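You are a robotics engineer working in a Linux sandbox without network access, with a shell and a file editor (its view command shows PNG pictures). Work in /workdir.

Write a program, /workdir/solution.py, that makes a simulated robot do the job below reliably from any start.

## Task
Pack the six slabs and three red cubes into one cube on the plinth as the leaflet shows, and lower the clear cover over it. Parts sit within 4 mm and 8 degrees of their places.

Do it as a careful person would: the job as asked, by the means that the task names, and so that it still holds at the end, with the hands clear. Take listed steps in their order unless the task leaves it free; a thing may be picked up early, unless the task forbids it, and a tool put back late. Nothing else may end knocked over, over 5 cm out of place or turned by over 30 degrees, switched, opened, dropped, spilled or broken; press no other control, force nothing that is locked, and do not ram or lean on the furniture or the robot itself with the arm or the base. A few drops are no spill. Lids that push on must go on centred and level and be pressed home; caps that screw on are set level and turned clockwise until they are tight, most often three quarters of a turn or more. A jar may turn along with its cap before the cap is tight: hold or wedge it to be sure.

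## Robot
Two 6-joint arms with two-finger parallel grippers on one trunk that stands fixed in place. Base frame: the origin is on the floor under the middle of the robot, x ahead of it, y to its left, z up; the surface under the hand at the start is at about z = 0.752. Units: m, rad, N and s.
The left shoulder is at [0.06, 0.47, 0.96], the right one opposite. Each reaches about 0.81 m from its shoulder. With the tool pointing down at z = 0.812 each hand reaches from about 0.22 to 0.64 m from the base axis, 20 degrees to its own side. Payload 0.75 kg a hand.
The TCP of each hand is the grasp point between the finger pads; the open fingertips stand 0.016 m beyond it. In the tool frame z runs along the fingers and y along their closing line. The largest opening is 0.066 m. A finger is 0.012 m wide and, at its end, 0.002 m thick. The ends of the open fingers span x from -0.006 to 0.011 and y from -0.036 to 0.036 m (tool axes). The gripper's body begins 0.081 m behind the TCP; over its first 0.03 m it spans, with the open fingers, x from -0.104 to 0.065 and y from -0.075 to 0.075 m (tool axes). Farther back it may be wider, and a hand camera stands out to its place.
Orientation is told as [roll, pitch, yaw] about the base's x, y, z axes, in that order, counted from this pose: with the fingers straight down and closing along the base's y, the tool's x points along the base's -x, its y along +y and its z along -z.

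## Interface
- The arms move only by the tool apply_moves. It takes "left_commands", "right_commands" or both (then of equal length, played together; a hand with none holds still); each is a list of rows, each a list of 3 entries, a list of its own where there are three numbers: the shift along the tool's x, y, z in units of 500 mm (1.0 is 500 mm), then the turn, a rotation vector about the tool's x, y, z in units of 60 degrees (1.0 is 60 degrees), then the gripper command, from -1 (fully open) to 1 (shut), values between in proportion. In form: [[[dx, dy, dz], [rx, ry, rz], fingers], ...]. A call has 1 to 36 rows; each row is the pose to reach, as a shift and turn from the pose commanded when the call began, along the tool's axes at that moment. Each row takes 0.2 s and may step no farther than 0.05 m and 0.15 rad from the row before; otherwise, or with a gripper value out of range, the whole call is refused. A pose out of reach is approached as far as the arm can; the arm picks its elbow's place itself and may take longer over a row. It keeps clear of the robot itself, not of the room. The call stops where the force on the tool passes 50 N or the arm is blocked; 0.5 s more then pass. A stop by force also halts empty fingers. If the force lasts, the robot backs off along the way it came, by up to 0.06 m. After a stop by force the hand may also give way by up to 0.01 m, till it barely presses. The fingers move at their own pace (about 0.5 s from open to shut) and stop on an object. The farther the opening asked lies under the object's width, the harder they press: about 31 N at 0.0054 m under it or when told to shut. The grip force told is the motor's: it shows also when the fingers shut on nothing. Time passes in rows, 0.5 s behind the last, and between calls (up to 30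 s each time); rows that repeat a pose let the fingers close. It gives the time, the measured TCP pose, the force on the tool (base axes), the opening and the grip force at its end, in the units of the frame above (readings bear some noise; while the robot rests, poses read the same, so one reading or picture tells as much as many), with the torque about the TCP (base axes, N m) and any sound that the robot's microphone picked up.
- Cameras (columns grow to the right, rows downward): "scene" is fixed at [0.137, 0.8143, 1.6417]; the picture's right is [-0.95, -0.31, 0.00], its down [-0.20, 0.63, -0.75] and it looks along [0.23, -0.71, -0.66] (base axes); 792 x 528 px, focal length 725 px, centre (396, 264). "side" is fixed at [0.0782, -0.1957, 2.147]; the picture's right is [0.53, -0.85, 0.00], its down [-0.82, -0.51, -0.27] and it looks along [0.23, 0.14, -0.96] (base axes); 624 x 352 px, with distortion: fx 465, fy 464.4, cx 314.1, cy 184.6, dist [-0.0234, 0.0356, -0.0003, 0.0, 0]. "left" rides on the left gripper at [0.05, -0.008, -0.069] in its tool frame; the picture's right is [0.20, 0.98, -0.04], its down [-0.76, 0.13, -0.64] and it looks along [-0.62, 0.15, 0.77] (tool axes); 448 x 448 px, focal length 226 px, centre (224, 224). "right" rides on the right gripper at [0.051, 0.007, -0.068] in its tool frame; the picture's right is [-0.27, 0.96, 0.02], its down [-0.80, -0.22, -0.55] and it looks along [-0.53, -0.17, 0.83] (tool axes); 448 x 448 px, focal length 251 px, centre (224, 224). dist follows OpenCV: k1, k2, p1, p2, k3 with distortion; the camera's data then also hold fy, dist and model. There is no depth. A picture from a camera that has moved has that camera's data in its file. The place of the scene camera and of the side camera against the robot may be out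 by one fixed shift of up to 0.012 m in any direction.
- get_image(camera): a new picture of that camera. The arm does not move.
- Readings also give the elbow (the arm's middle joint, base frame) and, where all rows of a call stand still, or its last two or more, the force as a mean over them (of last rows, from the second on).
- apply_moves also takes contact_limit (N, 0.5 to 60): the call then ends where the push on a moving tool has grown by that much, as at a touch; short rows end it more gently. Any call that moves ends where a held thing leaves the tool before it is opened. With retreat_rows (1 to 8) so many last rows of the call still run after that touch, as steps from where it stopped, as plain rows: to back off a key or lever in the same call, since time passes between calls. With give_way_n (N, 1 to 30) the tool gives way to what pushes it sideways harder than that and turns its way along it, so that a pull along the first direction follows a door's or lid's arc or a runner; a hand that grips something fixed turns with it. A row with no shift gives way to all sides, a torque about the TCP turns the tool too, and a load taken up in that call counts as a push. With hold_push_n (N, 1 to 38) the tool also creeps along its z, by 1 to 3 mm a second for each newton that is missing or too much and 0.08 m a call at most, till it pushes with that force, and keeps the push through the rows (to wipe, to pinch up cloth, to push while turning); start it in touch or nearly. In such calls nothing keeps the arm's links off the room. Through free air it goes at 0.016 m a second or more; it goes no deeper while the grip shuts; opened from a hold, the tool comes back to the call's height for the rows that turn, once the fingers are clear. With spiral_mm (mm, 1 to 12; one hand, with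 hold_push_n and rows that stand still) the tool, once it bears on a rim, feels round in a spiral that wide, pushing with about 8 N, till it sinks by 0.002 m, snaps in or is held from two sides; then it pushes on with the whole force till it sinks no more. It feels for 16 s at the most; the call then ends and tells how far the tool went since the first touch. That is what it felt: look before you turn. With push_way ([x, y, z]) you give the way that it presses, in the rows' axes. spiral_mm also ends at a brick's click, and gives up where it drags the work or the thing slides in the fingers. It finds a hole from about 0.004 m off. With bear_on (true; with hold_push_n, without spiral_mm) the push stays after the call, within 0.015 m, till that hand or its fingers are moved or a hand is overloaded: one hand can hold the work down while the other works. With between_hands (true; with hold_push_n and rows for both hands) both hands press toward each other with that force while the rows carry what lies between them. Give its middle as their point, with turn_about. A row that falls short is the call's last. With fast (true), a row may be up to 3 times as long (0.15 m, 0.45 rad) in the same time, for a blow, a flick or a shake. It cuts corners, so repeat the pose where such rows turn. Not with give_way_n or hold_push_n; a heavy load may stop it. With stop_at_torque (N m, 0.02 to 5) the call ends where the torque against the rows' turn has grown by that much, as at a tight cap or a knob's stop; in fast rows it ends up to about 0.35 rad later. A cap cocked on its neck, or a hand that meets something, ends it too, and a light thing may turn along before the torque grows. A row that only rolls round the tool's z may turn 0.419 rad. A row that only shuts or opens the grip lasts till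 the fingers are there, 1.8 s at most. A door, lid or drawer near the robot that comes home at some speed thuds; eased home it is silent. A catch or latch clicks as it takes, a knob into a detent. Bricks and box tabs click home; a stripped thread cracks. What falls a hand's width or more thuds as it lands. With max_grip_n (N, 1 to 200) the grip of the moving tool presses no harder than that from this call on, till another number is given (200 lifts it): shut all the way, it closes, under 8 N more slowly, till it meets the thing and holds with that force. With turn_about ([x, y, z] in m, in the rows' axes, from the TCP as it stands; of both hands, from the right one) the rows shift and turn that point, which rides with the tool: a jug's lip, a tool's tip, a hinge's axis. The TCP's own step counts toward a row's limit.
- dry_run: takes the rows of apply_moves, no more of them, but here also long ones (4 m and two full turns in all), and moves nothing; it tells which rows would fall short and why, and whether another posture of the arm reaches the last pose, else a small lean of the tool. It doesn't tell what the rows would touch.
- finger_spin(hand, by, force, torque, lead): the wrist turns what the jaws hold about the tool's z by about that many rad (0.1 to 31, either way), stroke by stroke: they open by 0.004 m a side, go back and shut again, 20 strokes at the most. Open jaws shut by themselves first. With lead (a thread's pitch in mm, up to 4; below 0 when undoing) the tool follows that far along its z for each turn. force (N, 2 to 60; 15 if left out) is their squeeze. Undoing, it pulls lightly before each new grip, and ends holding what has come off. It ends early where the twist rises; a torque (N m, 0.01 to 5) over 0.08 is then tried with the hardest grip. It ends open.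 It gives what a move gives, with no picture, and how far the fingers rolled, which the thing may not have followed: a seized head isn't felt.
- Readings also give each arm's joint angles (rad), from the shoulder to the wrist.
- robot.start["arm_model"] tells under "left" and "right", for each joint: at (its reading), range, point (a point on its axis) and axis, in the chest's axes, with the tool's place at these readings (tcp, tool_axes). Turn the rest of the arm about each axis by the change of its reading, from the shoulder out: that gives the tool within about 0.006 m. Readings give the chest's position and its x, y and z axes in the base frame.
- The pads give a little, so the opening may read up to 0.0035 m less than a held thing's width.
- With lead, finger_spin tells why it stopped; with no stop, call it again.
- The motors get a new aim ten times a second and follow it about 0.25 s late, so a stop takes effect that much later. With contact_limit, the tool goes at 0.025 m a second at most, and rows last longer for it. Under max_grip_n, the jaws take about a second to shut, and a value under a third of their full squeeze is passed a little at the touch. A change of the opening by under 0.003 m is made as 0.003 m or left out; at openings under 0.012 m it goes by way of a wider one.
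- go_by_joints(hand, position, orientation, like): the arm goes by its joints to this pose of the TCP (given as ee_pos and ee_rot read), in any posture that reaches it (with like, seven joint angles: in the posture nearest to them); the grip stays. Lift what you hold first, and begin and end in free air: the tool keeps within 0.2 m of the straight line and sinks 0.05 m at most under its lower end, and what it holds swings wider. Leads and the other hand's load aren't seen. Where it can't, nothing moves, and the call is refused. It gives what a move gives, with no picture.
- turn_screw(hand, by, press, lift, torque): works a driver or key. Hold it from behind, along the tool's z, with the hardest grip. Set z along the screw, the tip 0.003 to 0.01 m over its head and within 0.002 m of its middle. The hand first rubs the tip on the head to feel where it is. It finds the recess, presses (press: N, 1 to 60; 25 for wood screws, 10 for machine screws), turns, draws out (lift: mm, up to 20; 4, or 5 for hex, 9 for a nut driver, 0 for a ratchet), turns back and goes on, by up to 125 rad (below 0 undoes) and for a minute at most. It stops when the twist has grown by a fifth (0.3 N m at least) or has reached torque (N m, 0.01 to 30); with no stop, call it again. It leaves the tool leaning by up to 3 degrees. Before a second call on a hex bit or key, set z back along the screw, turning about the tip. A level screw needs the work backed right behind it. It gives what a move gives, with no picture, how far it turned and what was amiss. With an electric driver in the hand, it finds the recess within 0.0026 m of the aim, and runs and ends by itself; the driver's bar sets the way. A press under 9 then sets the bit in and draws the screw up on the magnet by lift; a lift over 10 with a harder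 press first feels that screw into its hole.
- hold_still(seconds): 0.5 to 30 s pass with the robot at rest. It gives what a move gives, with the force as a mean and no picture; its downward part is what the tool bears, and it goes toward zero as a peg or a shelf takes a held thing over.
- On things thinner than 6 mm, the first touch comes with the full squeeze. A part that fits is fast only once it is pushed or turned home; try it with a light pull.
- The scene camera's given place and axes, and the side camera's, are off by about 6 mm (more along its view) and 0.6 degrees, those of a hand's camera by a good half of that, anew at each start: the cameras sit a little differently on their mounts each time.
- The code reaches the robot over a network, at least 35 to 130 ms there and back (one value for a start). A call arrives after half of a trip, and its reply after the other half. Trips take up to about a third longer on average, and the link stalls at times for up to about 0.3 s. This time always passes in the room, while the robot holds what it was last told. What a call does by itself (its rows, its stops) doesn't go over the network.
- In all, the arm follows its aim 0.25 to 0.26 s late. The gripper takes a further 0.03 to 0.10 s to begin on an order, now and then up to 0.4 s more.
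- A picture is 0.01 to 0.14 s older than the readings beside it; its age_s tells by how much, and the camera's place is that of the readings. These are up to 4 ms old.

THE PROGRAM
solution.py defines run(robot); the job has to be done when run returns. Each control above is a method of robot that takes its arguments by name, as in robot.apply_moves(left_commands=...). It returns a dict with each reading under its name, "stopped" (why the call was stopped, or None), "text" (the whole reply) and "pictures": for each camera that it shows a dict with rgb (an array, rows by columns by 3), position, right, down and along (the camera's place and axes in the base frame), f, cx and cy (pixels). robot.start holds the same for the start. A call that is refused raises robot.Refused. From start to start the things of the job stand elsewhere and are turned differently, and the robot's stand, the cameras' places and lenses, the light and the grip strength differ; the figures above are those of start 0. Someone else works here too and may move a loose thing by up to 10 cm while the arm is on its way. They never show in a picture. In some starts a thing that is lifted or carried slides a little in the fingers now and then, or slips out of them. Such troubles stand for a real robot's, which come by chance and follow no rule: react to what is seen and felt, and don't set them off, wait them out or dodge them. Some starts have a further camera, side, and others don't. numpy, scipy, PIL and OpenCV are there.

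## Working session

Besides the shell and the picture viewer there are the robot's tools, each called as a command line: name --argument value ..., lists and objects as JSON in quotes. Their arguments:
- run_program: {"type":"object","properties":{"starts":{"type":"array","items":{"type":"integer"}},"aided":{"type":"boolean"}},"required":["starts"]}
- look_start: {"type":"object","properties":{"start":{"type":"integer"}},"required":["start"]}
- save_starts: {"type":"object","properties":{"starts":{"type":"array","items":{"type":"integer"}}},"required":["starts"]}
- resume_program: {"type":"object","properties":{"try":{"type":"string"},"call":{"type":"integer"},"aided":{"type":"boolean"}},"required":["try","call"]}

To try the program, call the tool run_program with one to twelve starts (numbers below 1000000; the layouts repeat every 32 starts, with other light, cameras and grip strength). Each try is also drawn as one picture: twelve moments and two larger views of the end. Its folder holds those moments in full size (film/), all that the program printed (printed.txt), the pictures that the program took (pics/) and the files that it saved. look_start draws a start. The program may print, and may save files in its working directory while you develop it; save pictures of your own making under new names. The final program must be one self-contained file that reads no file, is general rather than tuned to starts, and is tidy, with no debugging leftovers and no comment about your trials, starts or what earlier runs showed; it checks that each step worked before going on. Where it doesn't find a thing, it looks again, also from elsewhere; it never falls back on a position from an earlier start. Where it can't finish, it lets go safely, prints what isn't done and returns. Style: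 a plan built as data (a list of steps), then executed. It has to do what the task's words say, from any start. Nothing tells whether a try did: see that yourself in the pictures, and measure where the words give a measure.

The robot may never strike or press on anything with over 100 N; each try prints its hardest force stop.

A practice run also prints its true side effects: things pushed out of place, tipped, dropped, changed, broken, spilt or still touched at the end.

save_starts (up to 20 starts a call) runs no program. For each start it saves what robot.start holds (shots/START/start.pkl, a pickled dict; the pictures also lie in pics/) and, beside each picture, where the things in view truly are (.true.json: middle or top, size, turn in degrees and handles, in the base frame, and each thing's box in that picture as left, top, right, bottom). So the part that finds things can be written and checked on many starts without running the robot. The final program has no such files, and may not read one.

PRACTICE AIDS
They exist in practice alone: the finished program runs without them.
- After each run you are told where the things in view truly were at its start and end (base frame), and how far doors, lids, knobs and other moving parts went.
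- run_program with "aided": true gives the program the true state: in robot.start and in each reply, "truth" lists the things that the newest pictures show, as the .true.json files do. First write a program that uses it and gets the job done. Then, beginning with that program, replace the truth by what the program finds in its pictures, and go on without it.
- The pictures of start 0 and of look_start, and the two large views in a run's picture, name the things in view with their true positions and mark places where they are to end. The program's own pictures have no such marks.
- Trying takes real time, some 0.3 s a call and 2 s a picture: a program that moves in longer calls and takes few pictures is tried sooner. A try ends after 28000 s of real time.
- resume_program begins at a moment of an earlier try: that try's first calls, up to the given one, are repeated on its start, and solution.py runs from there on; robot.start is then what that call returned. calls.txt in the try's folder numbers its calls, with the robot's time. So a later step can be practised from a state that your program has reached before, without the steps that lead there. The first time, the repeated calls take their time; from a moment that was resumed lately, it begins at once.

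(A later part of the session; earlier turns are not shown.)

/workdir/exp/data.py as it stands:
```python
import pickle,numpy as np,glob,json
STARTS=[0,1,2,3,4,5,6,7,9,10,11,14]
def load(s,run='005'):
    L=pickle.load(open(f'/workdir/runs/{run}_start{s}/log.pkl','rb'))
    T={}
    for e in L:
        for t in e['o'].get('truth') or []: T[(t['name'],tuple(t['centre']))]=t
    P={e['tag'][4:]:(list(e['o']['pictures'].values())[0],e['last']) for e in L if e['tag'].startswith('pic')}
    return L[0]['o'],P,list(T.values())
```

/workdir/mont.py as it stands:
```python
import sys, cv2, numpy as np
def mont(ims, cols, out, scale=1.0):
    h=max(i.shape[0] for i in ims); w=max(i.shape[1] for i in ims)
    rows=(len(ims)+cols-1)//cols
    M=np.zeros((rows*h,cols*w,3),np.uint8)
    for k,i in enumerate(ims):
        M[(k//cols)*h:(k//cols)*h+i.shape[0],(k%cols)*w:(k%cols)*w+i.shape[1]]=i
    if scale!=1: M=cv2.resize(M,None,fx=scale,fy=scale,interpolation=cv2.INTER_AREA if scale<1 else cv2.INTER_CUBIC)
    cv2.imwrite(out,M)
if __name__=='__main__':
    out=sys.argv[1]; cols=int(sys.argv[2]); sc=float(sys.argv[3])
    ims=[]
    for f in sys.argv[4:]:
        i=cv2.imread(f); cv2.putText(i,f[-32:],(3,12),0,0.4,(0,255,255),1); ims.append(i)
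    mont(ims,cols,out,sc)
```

View /workdir/start0/pics/000_scene.png

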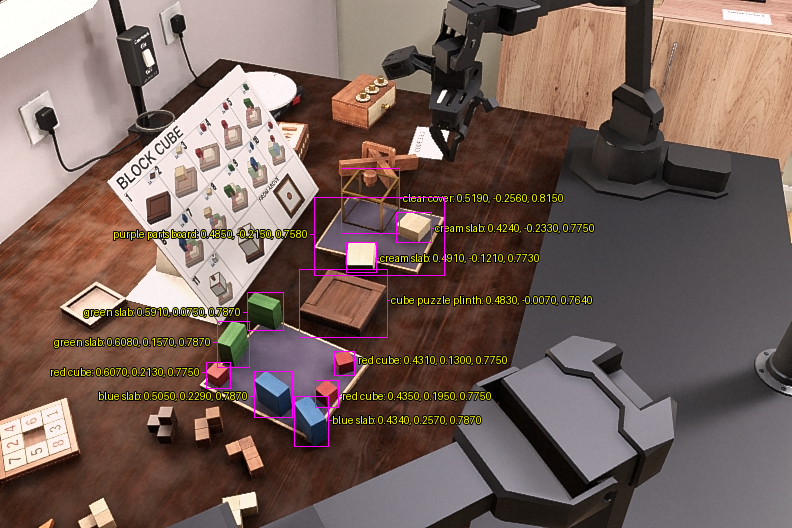

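```bash
cd /workdir && python3 -c "
import sys; sys.path.insert(0,'exp')
from data import *
from mont import mont
st,P,T=load(0)
for t in T: print(t)
ims=[P[k][0]['rgb'] for k in P if 'left' in k]+[P['right survey 0'][0]['rgb']]
mont(ims,4,'tmp/a.png')
print(st.keys())
print(st['arm_model'])
print({k:v for k,v in P['left survey 0'][0].items() if k!='rgb'})
"
```

```text
{'name': 'cube puzzle plinth', 'centre': [0.483, -0.007, 0.764], 'size': [0.113, 0.113, 0.025], 'yaw': -95.0, 'tilt': 0, 'foot_top_z': [0.752, 0.777]}
{'name': 'cream slab', 'centre': [0.491, -0.121, 0.773], 'size': [0.049, 0.049, 0.025], 'yaw': -77.0, 'tilt': 19, 'foot_top_z': [0.752, 0.794]}
{'name': 'red cube', 'centre': [0.435, 0.195, 0.775], 'size': [0.024, 0.024, 0.025], 'yaw': 65.0, 'tilt': 0, 'foot_top_z': [0.763, 0.787]}
{'name': 'red cube', 'centre': [0.431, 0.13, 0.775], 'size': [0.024, 0.024, 0.025], 'yaw': -50.0, 'tilt': 0, 'foot_top_z': [0.763, 0.787]}
{'name': 'green slab', 'centre': [0.608, 0.157, 0.787], 'size': [0.049, 0.024, 0.049], 'yaw': -92.0, 'tilt': 0, 'foot_top_z': [0.763, 0.812]}
{'name': 'blue slab', 'centre': [0.505, 0.229, 0.787], 'size': [0.024, 0.049, 0.049], 'yaw': 69.0, 'tilt': 0, 'foot_top_z': [0.763, 0.812]}
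{'name': 'cream slab', 'centre': [0.424, -0.233, 0.775], 'size': [0.049, 0.049, 0.025], 'yaw': 77.0, 'tilt': 0, 'foot_top_z': [0.763, 0.787]}
{'name': 'green slab', 'centre': [0.591, 0.075, 0.787], 'size': [0.049, 0.024, 0.049], 'yaw': 173.0, 'tilt': 0, 'foot_top_z': [0.763, 0.812]}
{'name': 'blue slab', 'centre': [0.434, 0.257, 0.787], 'size': [0.024, 0.049, 0.049], 'yaw': 52.0, 'tilt': 0, 'foot_top_z': [0.763, 0.812]}
{'name': 'red cube', 'centre': [0.607, 0.213, 0.775], 'size': [0.024, 0.024, 0.025], 'yaw': 166.0, 'tilt': 0, 'foot_top_z': [0.763, 0.787]}
{'name': 'clear cover', 'centre': [0.519, -0.256, 0.815], 'size': [0.085, 0.085, 0.103], 'yaw': 85.0, 'tilt': 0, 'foot_top_z': [0.763, 0.866]}
{'name': 'yellow square', 'centre': [0.471, 0.678, 0.757], 'size': [0.055, 0.055, 0.009], 'yaw': -52.0, 'tilt': 0, 'foot_top_z': [0.752, 0.761]}
{'name': 'purple small triangle', 'centre': [0.475, 0.753, 0.757], 'size': [0.027, 0.054, 0.009], 'yaw': -12.0, 'tilt': 0, 'foot_top_z': [0.752, 0.761]}
{'name': 'purple parts board', 'centre': [0.485, -0.215, 0.758], 'size': [0.173, 0.205, 0.011], 'yaw': -92.0, 'tilt': 0, 'foot_top_z': [0.752, 0.763]}
{'name': 'teal small triangle', 'centre': [0.471, 0.603, 0.766], 'size': [0.055, 0.027, 0.009], 'yaw': -82.0, 'tilt': 90, 'foot_top_z': [0.752, 0.78]}
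{'name': 'blue large triangle', 'centre': [0.58, 0.761, 0.757], 'size': [0.055, 0.11, 0.009], 'yaw': -89.0, 'tilt': 0, 'foot_top_z': [0.752, 0.761]}
{'name': 'cherry puzzle frame', 'centre': [0.555, -0.409, 0.789], 'size': [0.073, 0.011, 0.073], 'yaw': -8.0, 'tilt': 7, 'foot_top_z': [0.752, 0.826]}
{'name': 'code card', 'centre': [0.485, -0.568, 0.753], 'size': [0.127, 0.076, 0.002], 'yaw': -84.0, 'tilt': 0, 'foot_top_z': [0.752, 0.755]}
{'name': 'upper cherry bar', 'centre': [0.554, -0.413, 0.777], 'size': [0.173, 0.018, 0.029], 'yaw': 37.0, 'tilt': 8, 'foot_top_z': [0.752, 0.802]}
{'name': 'lower cherry bar', 'centre': [0.554, -0.413, 0.777], 'size': [0.173, 0.018, 0.029], 'yaw': -53.0, 'tilt': 9, 'foot_top_z': [0.752, 0.802]}
{'name': 'small corner cube piece', 'centre': [0.473, 0.406, 0.763], 'size': [0.043, 0.043, 0.021], 'yaw': -59.0, 'tilt': 0, 'foot_top_z': [0.752, 0.773]}
{'name': 'zigzag cube piece', 'centre': [0.488, 0.51, 0.763], 'size': [0.056, 0.037, 0.021], 'yaw': -148.0, 'tilt': 0, 'foot_top_z': [0.752, 0.773]}
{'name': 'ell-shaped cube piece', 'centre': [0.505, 0.33, 0.763], 'size': [0.056, 0.037, 0.021], 'yaw': -46.0, 'tilt': 0, 'foot_top_z': [0.752, 0.773]}
{'name': 'purple parts board', 'centre': [0.515, 0.165, 0.758], 'size': [0.173, 0.205, 0.011], 'yaw': -101.0, 'tilt': 0, 'foot_top_z': [0.752, 0.763]}
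{'name': 'left-screw cube piece', 'centre': [0.576, 0.301, 0.771], 'size': [0.038, 0.038, 0.038], 'yaw': 122.0, 'tilt': 0, 'foot_top_z': [0.752, 0.79]}
{'name': 'three-way cube piece', 'centre': [0.645, 0.32, 0.771], 'size': [0.038, 0.038, 0.038], 'yaw': 18.0, 'tilt': 0, 'foot_top_z': [0.752, 0.79]}
{'name': 'block cube leaflet', 'centre': [0.755, -0.11, 0.883], 'size': [0.413, 0.19, 0.261], 'yaw': -92.0, 'tilt': 0, 'foot_top_z': [0.752, 1.013]}
{'name': 'tee-shaped cube piece', 'centre': [0.562, 0.501, 0.763], 'size': [0.056, 0.037, 0.021], 'yaw': -22.0, 'tilt': 0, 'foot_top_z': [0.752, 0.773]}
dict_keys(['stopped', 'text', 'clock', 'left_ee_pos', 'left_ee_rot', 'left_ft_force', 'left_torque', 'left_grip_width', 'left_finger_force', 'left_joint angles', 'left_elbow', 'right_ee_pos', 'right_ee_rot', 'right_ft_force', 'right_torque', 'right_grip_width', 'right_finger_force', 'right_joint angles', 'right_elbow', 'chest position', 'chest axes', 'truth', 'pictures', 'arm_model'])
{'left': {'at': [-0.77789, 0.04363, 0.0, 1.53205, -0.0007, 1.60431, -0.77772], 'range': [[-3.05433, 3.05433], [-1.81514, 1.22173], [0.0, 0.0], [0.03491, 3.10669], [-3.05433, 3.05433], [-1.8326, 2.19911], [-3.05433, 3.05433]], 'point': [[0.06, 0.47, -0.048], [0.06, 0.47, 0.0], [0.06, 0.47, 0.0], [0.1117, 0.5209, 0.2971], [0.2542, 0.6613, 0.2961], [0.3254, 0.7315, 0.2956], [0.3225, 0.7287, 0.191]], 'axis': [[0.0, 0.0, -1.0], [-0.7018, 0.7124, 0.0], [0.0, 0.0, 0.0], [-0.7018, 0.7124, 0.0], [-0.7124, -0.7018, 0.005], [-0.7018, 0.7124, 0.0007], [0.0279, 0.0265, 0.9993]], 'slides': [False, False, False, False, False, False, False], 'tcp': [0.3199, 0.7262, 0.096], 'tool_axes': [[-0.9996, -0.0006, 0.0271], [-0.0013, 0.9997, -0.0264], [-0.0271, -0.0265, -0.9993]]}, 'right': {'at': [0.90321, 0.28501, 0.0, 1.224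, 0.0014, 1.64654, 0.90129], 'range': [[-3.05433, 3.05433], [-1.81514, 1.22173], [0.0, 0.0], [0.03491, 3.10669], [-3.05433, 3.05433], [-1.8326, 2.19911], [-3.05433, 3.05433]], 'point': [[0.06, -0.47, -0.0481], [0.06, -0.47, 0.0], [0.06, -0.47, 0.0], [0.1476, -0.3589, 0.2712], [0.2712, -0.2021, 0.2835], [0.3329, -0.1237, 0.2897], [0.3319, -0.1248, 0.185]], 'axis': [[0.0, 0.0, 1.0], [-0.7854, 0.619, 0.0], [0.0, 0.0, 0.0], [-0.7854, 0.619, 0.0], [0.6179, 0.7839, 0.0618], [-0.7854, 0.619, 0.0014], [-0.0097, -0.01, -0.9999]], 'slides': [False, False, False, False, False, False, False], 'tcp': [0.3311, -0.1257, 0.09], 'tool_axes': [[-1.0, -0.0013, 0.0089], [-0.0014, 0.9999, -0.01], [-0.0089, -0.01, -0.9999]]}}
{'position': array([0.3736, 0.2677, 1.0328]), 'right': array([0.3194, 0.9468, 0.039 ]), 'down': array([ 0.7225, -0.27  ,  0.6364]), 'along': array([ 0.6131, -0.175 , -0.7704]), 'f': 225.8, 'cx': 224.0, 'cy': 224.0, 'age_s': 0.11}
```

View /workdir/tmp/a.png

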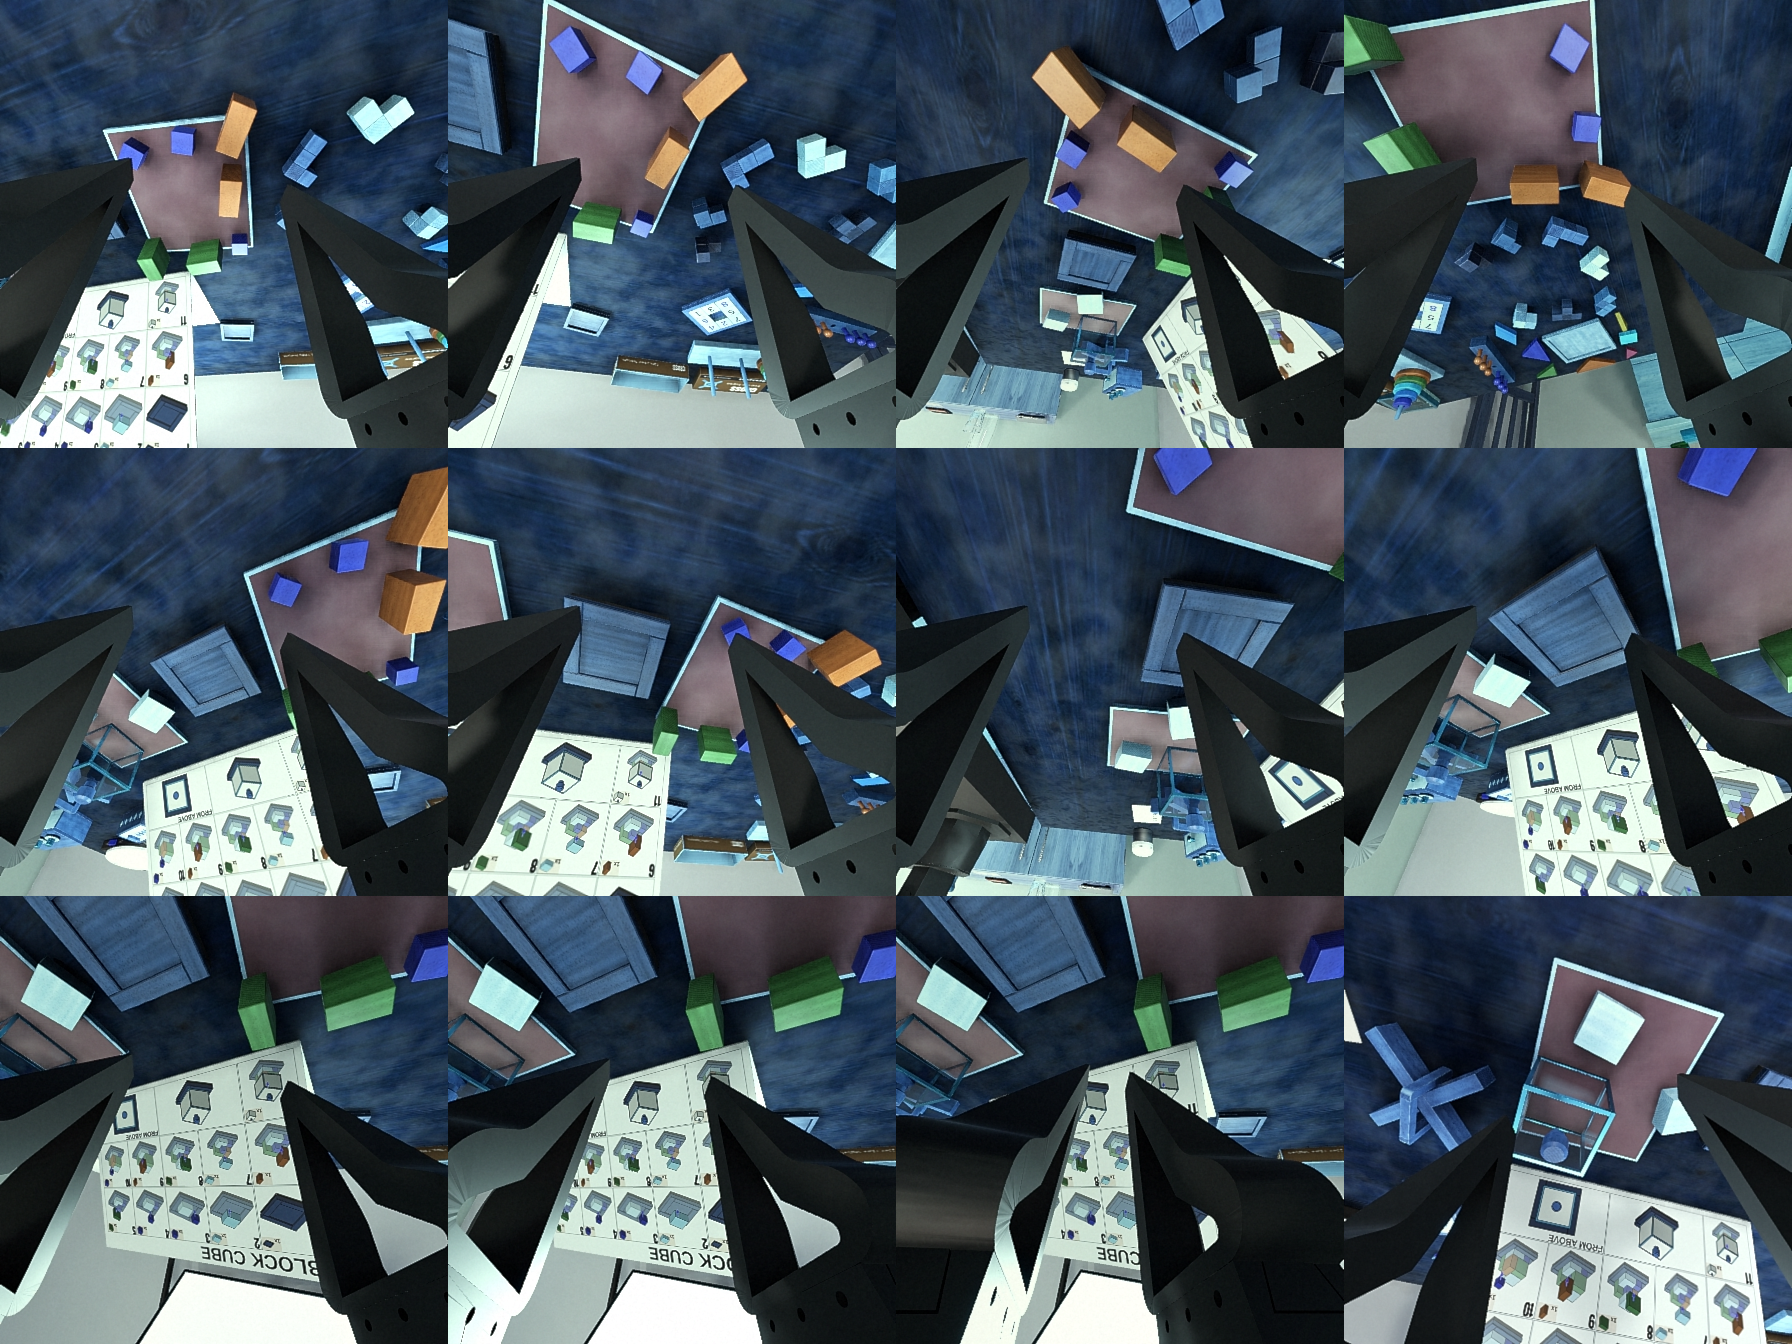

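```bash
cd /workdir && python3 - <<'E'
import sys; sys.path.insert(0,'exp')
from data import *
from mont import mont
import cv2
ims=[]
for s in (0,3,5):
    st,P,T=load(s)
    print(s,[(t['size'],t['yaw']) for t in T if 'board' in t['name']], [t['size'] for t in T if 'cover' in t['name']])
    for k in ('right survey 1','right survey 2','right fingers 0'):
        ims.append(cv2.resize(P[k][0]['rgb'][:300,60:400,::-1],None,fx=1.8,fy=1.8,interpolation=cv2.INTER_CUBIC))
mont(ims,3,'tmp/a.png')
for s in STARTS:
    st,P,T=load(s); print(s,[(t['name'][:6],t['size'],t['yaw'],t['centre']) for t in T if 'board' in t['name'] or 'plinth' in t['name']])
E
```

```text
0 [([0.173, 0.205, 0.011], -92.0), ([0.173, 0.205, 0.011], -101.0)] [[0.085, 0.085, 0.103]]
3 [([0.171, 0.198, 0.011], -94.0), ([0.171, 0.198, 0.011], -88.0)] [[0.087, 0.087, 0.106]]
5 [([0.174, 0.205, 0.011], -101.0), ([0.174, 0.205, 0.011], -91.0)] [[0.079, 0.079, 0.096]]
0 [('cube p', [0.113, 0.113, 0.025], -95.0, [0.483, -0.007, 0.764]), ('purple', [0.173, 0.205, 0.011], -92.0, [0.485, -0.215, 0.758]), ('purple', [0.173, 0.205, 0.011], -101.0, [0.515, 0.165, 0.758])]
1 [('cube p', [0.106, 0.106, 0.023], 168.0, [0.482, -0.02, 0.761]), ('purple', [0.174, 0.186, 0.011], -112.0, [0.487, -0.207, 0.755]), ('purple', [0.174, 0.186, 0.011], -99.0, [0.503, 0.175, 0.755])]
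2 [('cube p', [0.108, 0.108, 0.024], -13.0, [0.392, 0.046, 0.769]), ('purple', [0.174, 0.189, 0.01], -58.0, [0.427, -0.146, 0.763]), ('purple', [0.174, 0.189, 0.01], -99.0, [0.514, 0.221, 0.763])]
3 [('cube p', [0.115, 0.115, 0.025], -165.0, [0.408, -0.04, 0.754]), ('purple', [0.171, 0.198, 0.011], -94.0, [0.475, -0.223, 0.747]), ('purple', [0.171, 0.198, 0.011], -88.0, [0.506, 0.161, 0.747])]
4 [('cube p', [0.107, 0.107, 0.023], 67.0, [0.454, 0.068, 0.755]), ('purple', [0.161, 0.205, 0.01], -103.0, [0.51, 0.239, 0.748]), ('purple', [0.161, 0.205, 0.01], -88.0, [0.519, -0.134, 0.748])]
5 [('cube p', [0.104, 0.104, 0.023], -13.0, [0.492, -0.054, 0.755]), ('purple', [0.174, 0.205, 0.011], -101.0, [0.468, 0.116, 0.749]), ('purple', [0.174, 0.205, 0.011], -91.0, [0.464, -0.238, 0.749])]
6 [('cube p', [0.114, 0.114, 0.025], 69.0, [0.456, 0.055, 0.761]), ('purple', [0.173, 0.201, 0.011], -92.0, [0.497, 0.241, 0.754]), ('purple', [0.173, 0.201, 0.011], -82.0, [0.54, -0.147, 0.754])]
7 [('cube p', [0.118, 0.118, 0.026], -68.0, [0.465, 0.023, 0.756]), ('purple', [0.174, 0.205, 0.011], -88.0, [0.503, 0.228, 0.748]), ('purple', [0.174, 0.205, 0.011], -72.0, [0.505, -0.166, 0.748])]
9 [('cube p', [0.106, 0.106, 0.023], -86.0, [0.492, -0.039, 0.768]), ('purple', [0.17, 0.205, 0.011], -96.0, [0.508, 0.149, 0.762]), ('purple', [0.17, 0.205, 0.011], -89.0, [0.499, -0.236, 0.762])]
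10 [('cube p', [0.104, 0.104, 0.023], -48.0, [0.442, -0.015, 0.763]), ('purple', [0.174, 0.205, 0.011], -111.0, [0.531, 0.173, 0.757]), ('purple', [0.174, 0.205, 0.011], -92.0, [0.509, -0.195, 0.757])]
11 [('cube p', [0.106, 0.106, 0.023], -178.0, [0.506, 0.101, 0.765]), ('purple', [0.165, 0.19, 0.011], -107.0, [0.513, -0.099, 0.758]), ('purple', [0.165, 0.19, 0.011], -104.0, [0.514, 0.288, 0.758])]
14 [('cube p', [0.115, 0.115, 0.025], 36.0, [0.41, 0.03, 0.753]), ('purple', [0.174, 0.197, 0.01], -90.0, [0.485, 0.232, 0.745]), ('purple', [0.174, 0.197, 0.01], -76.0, [0.511, -0.141, 0.745])]
```

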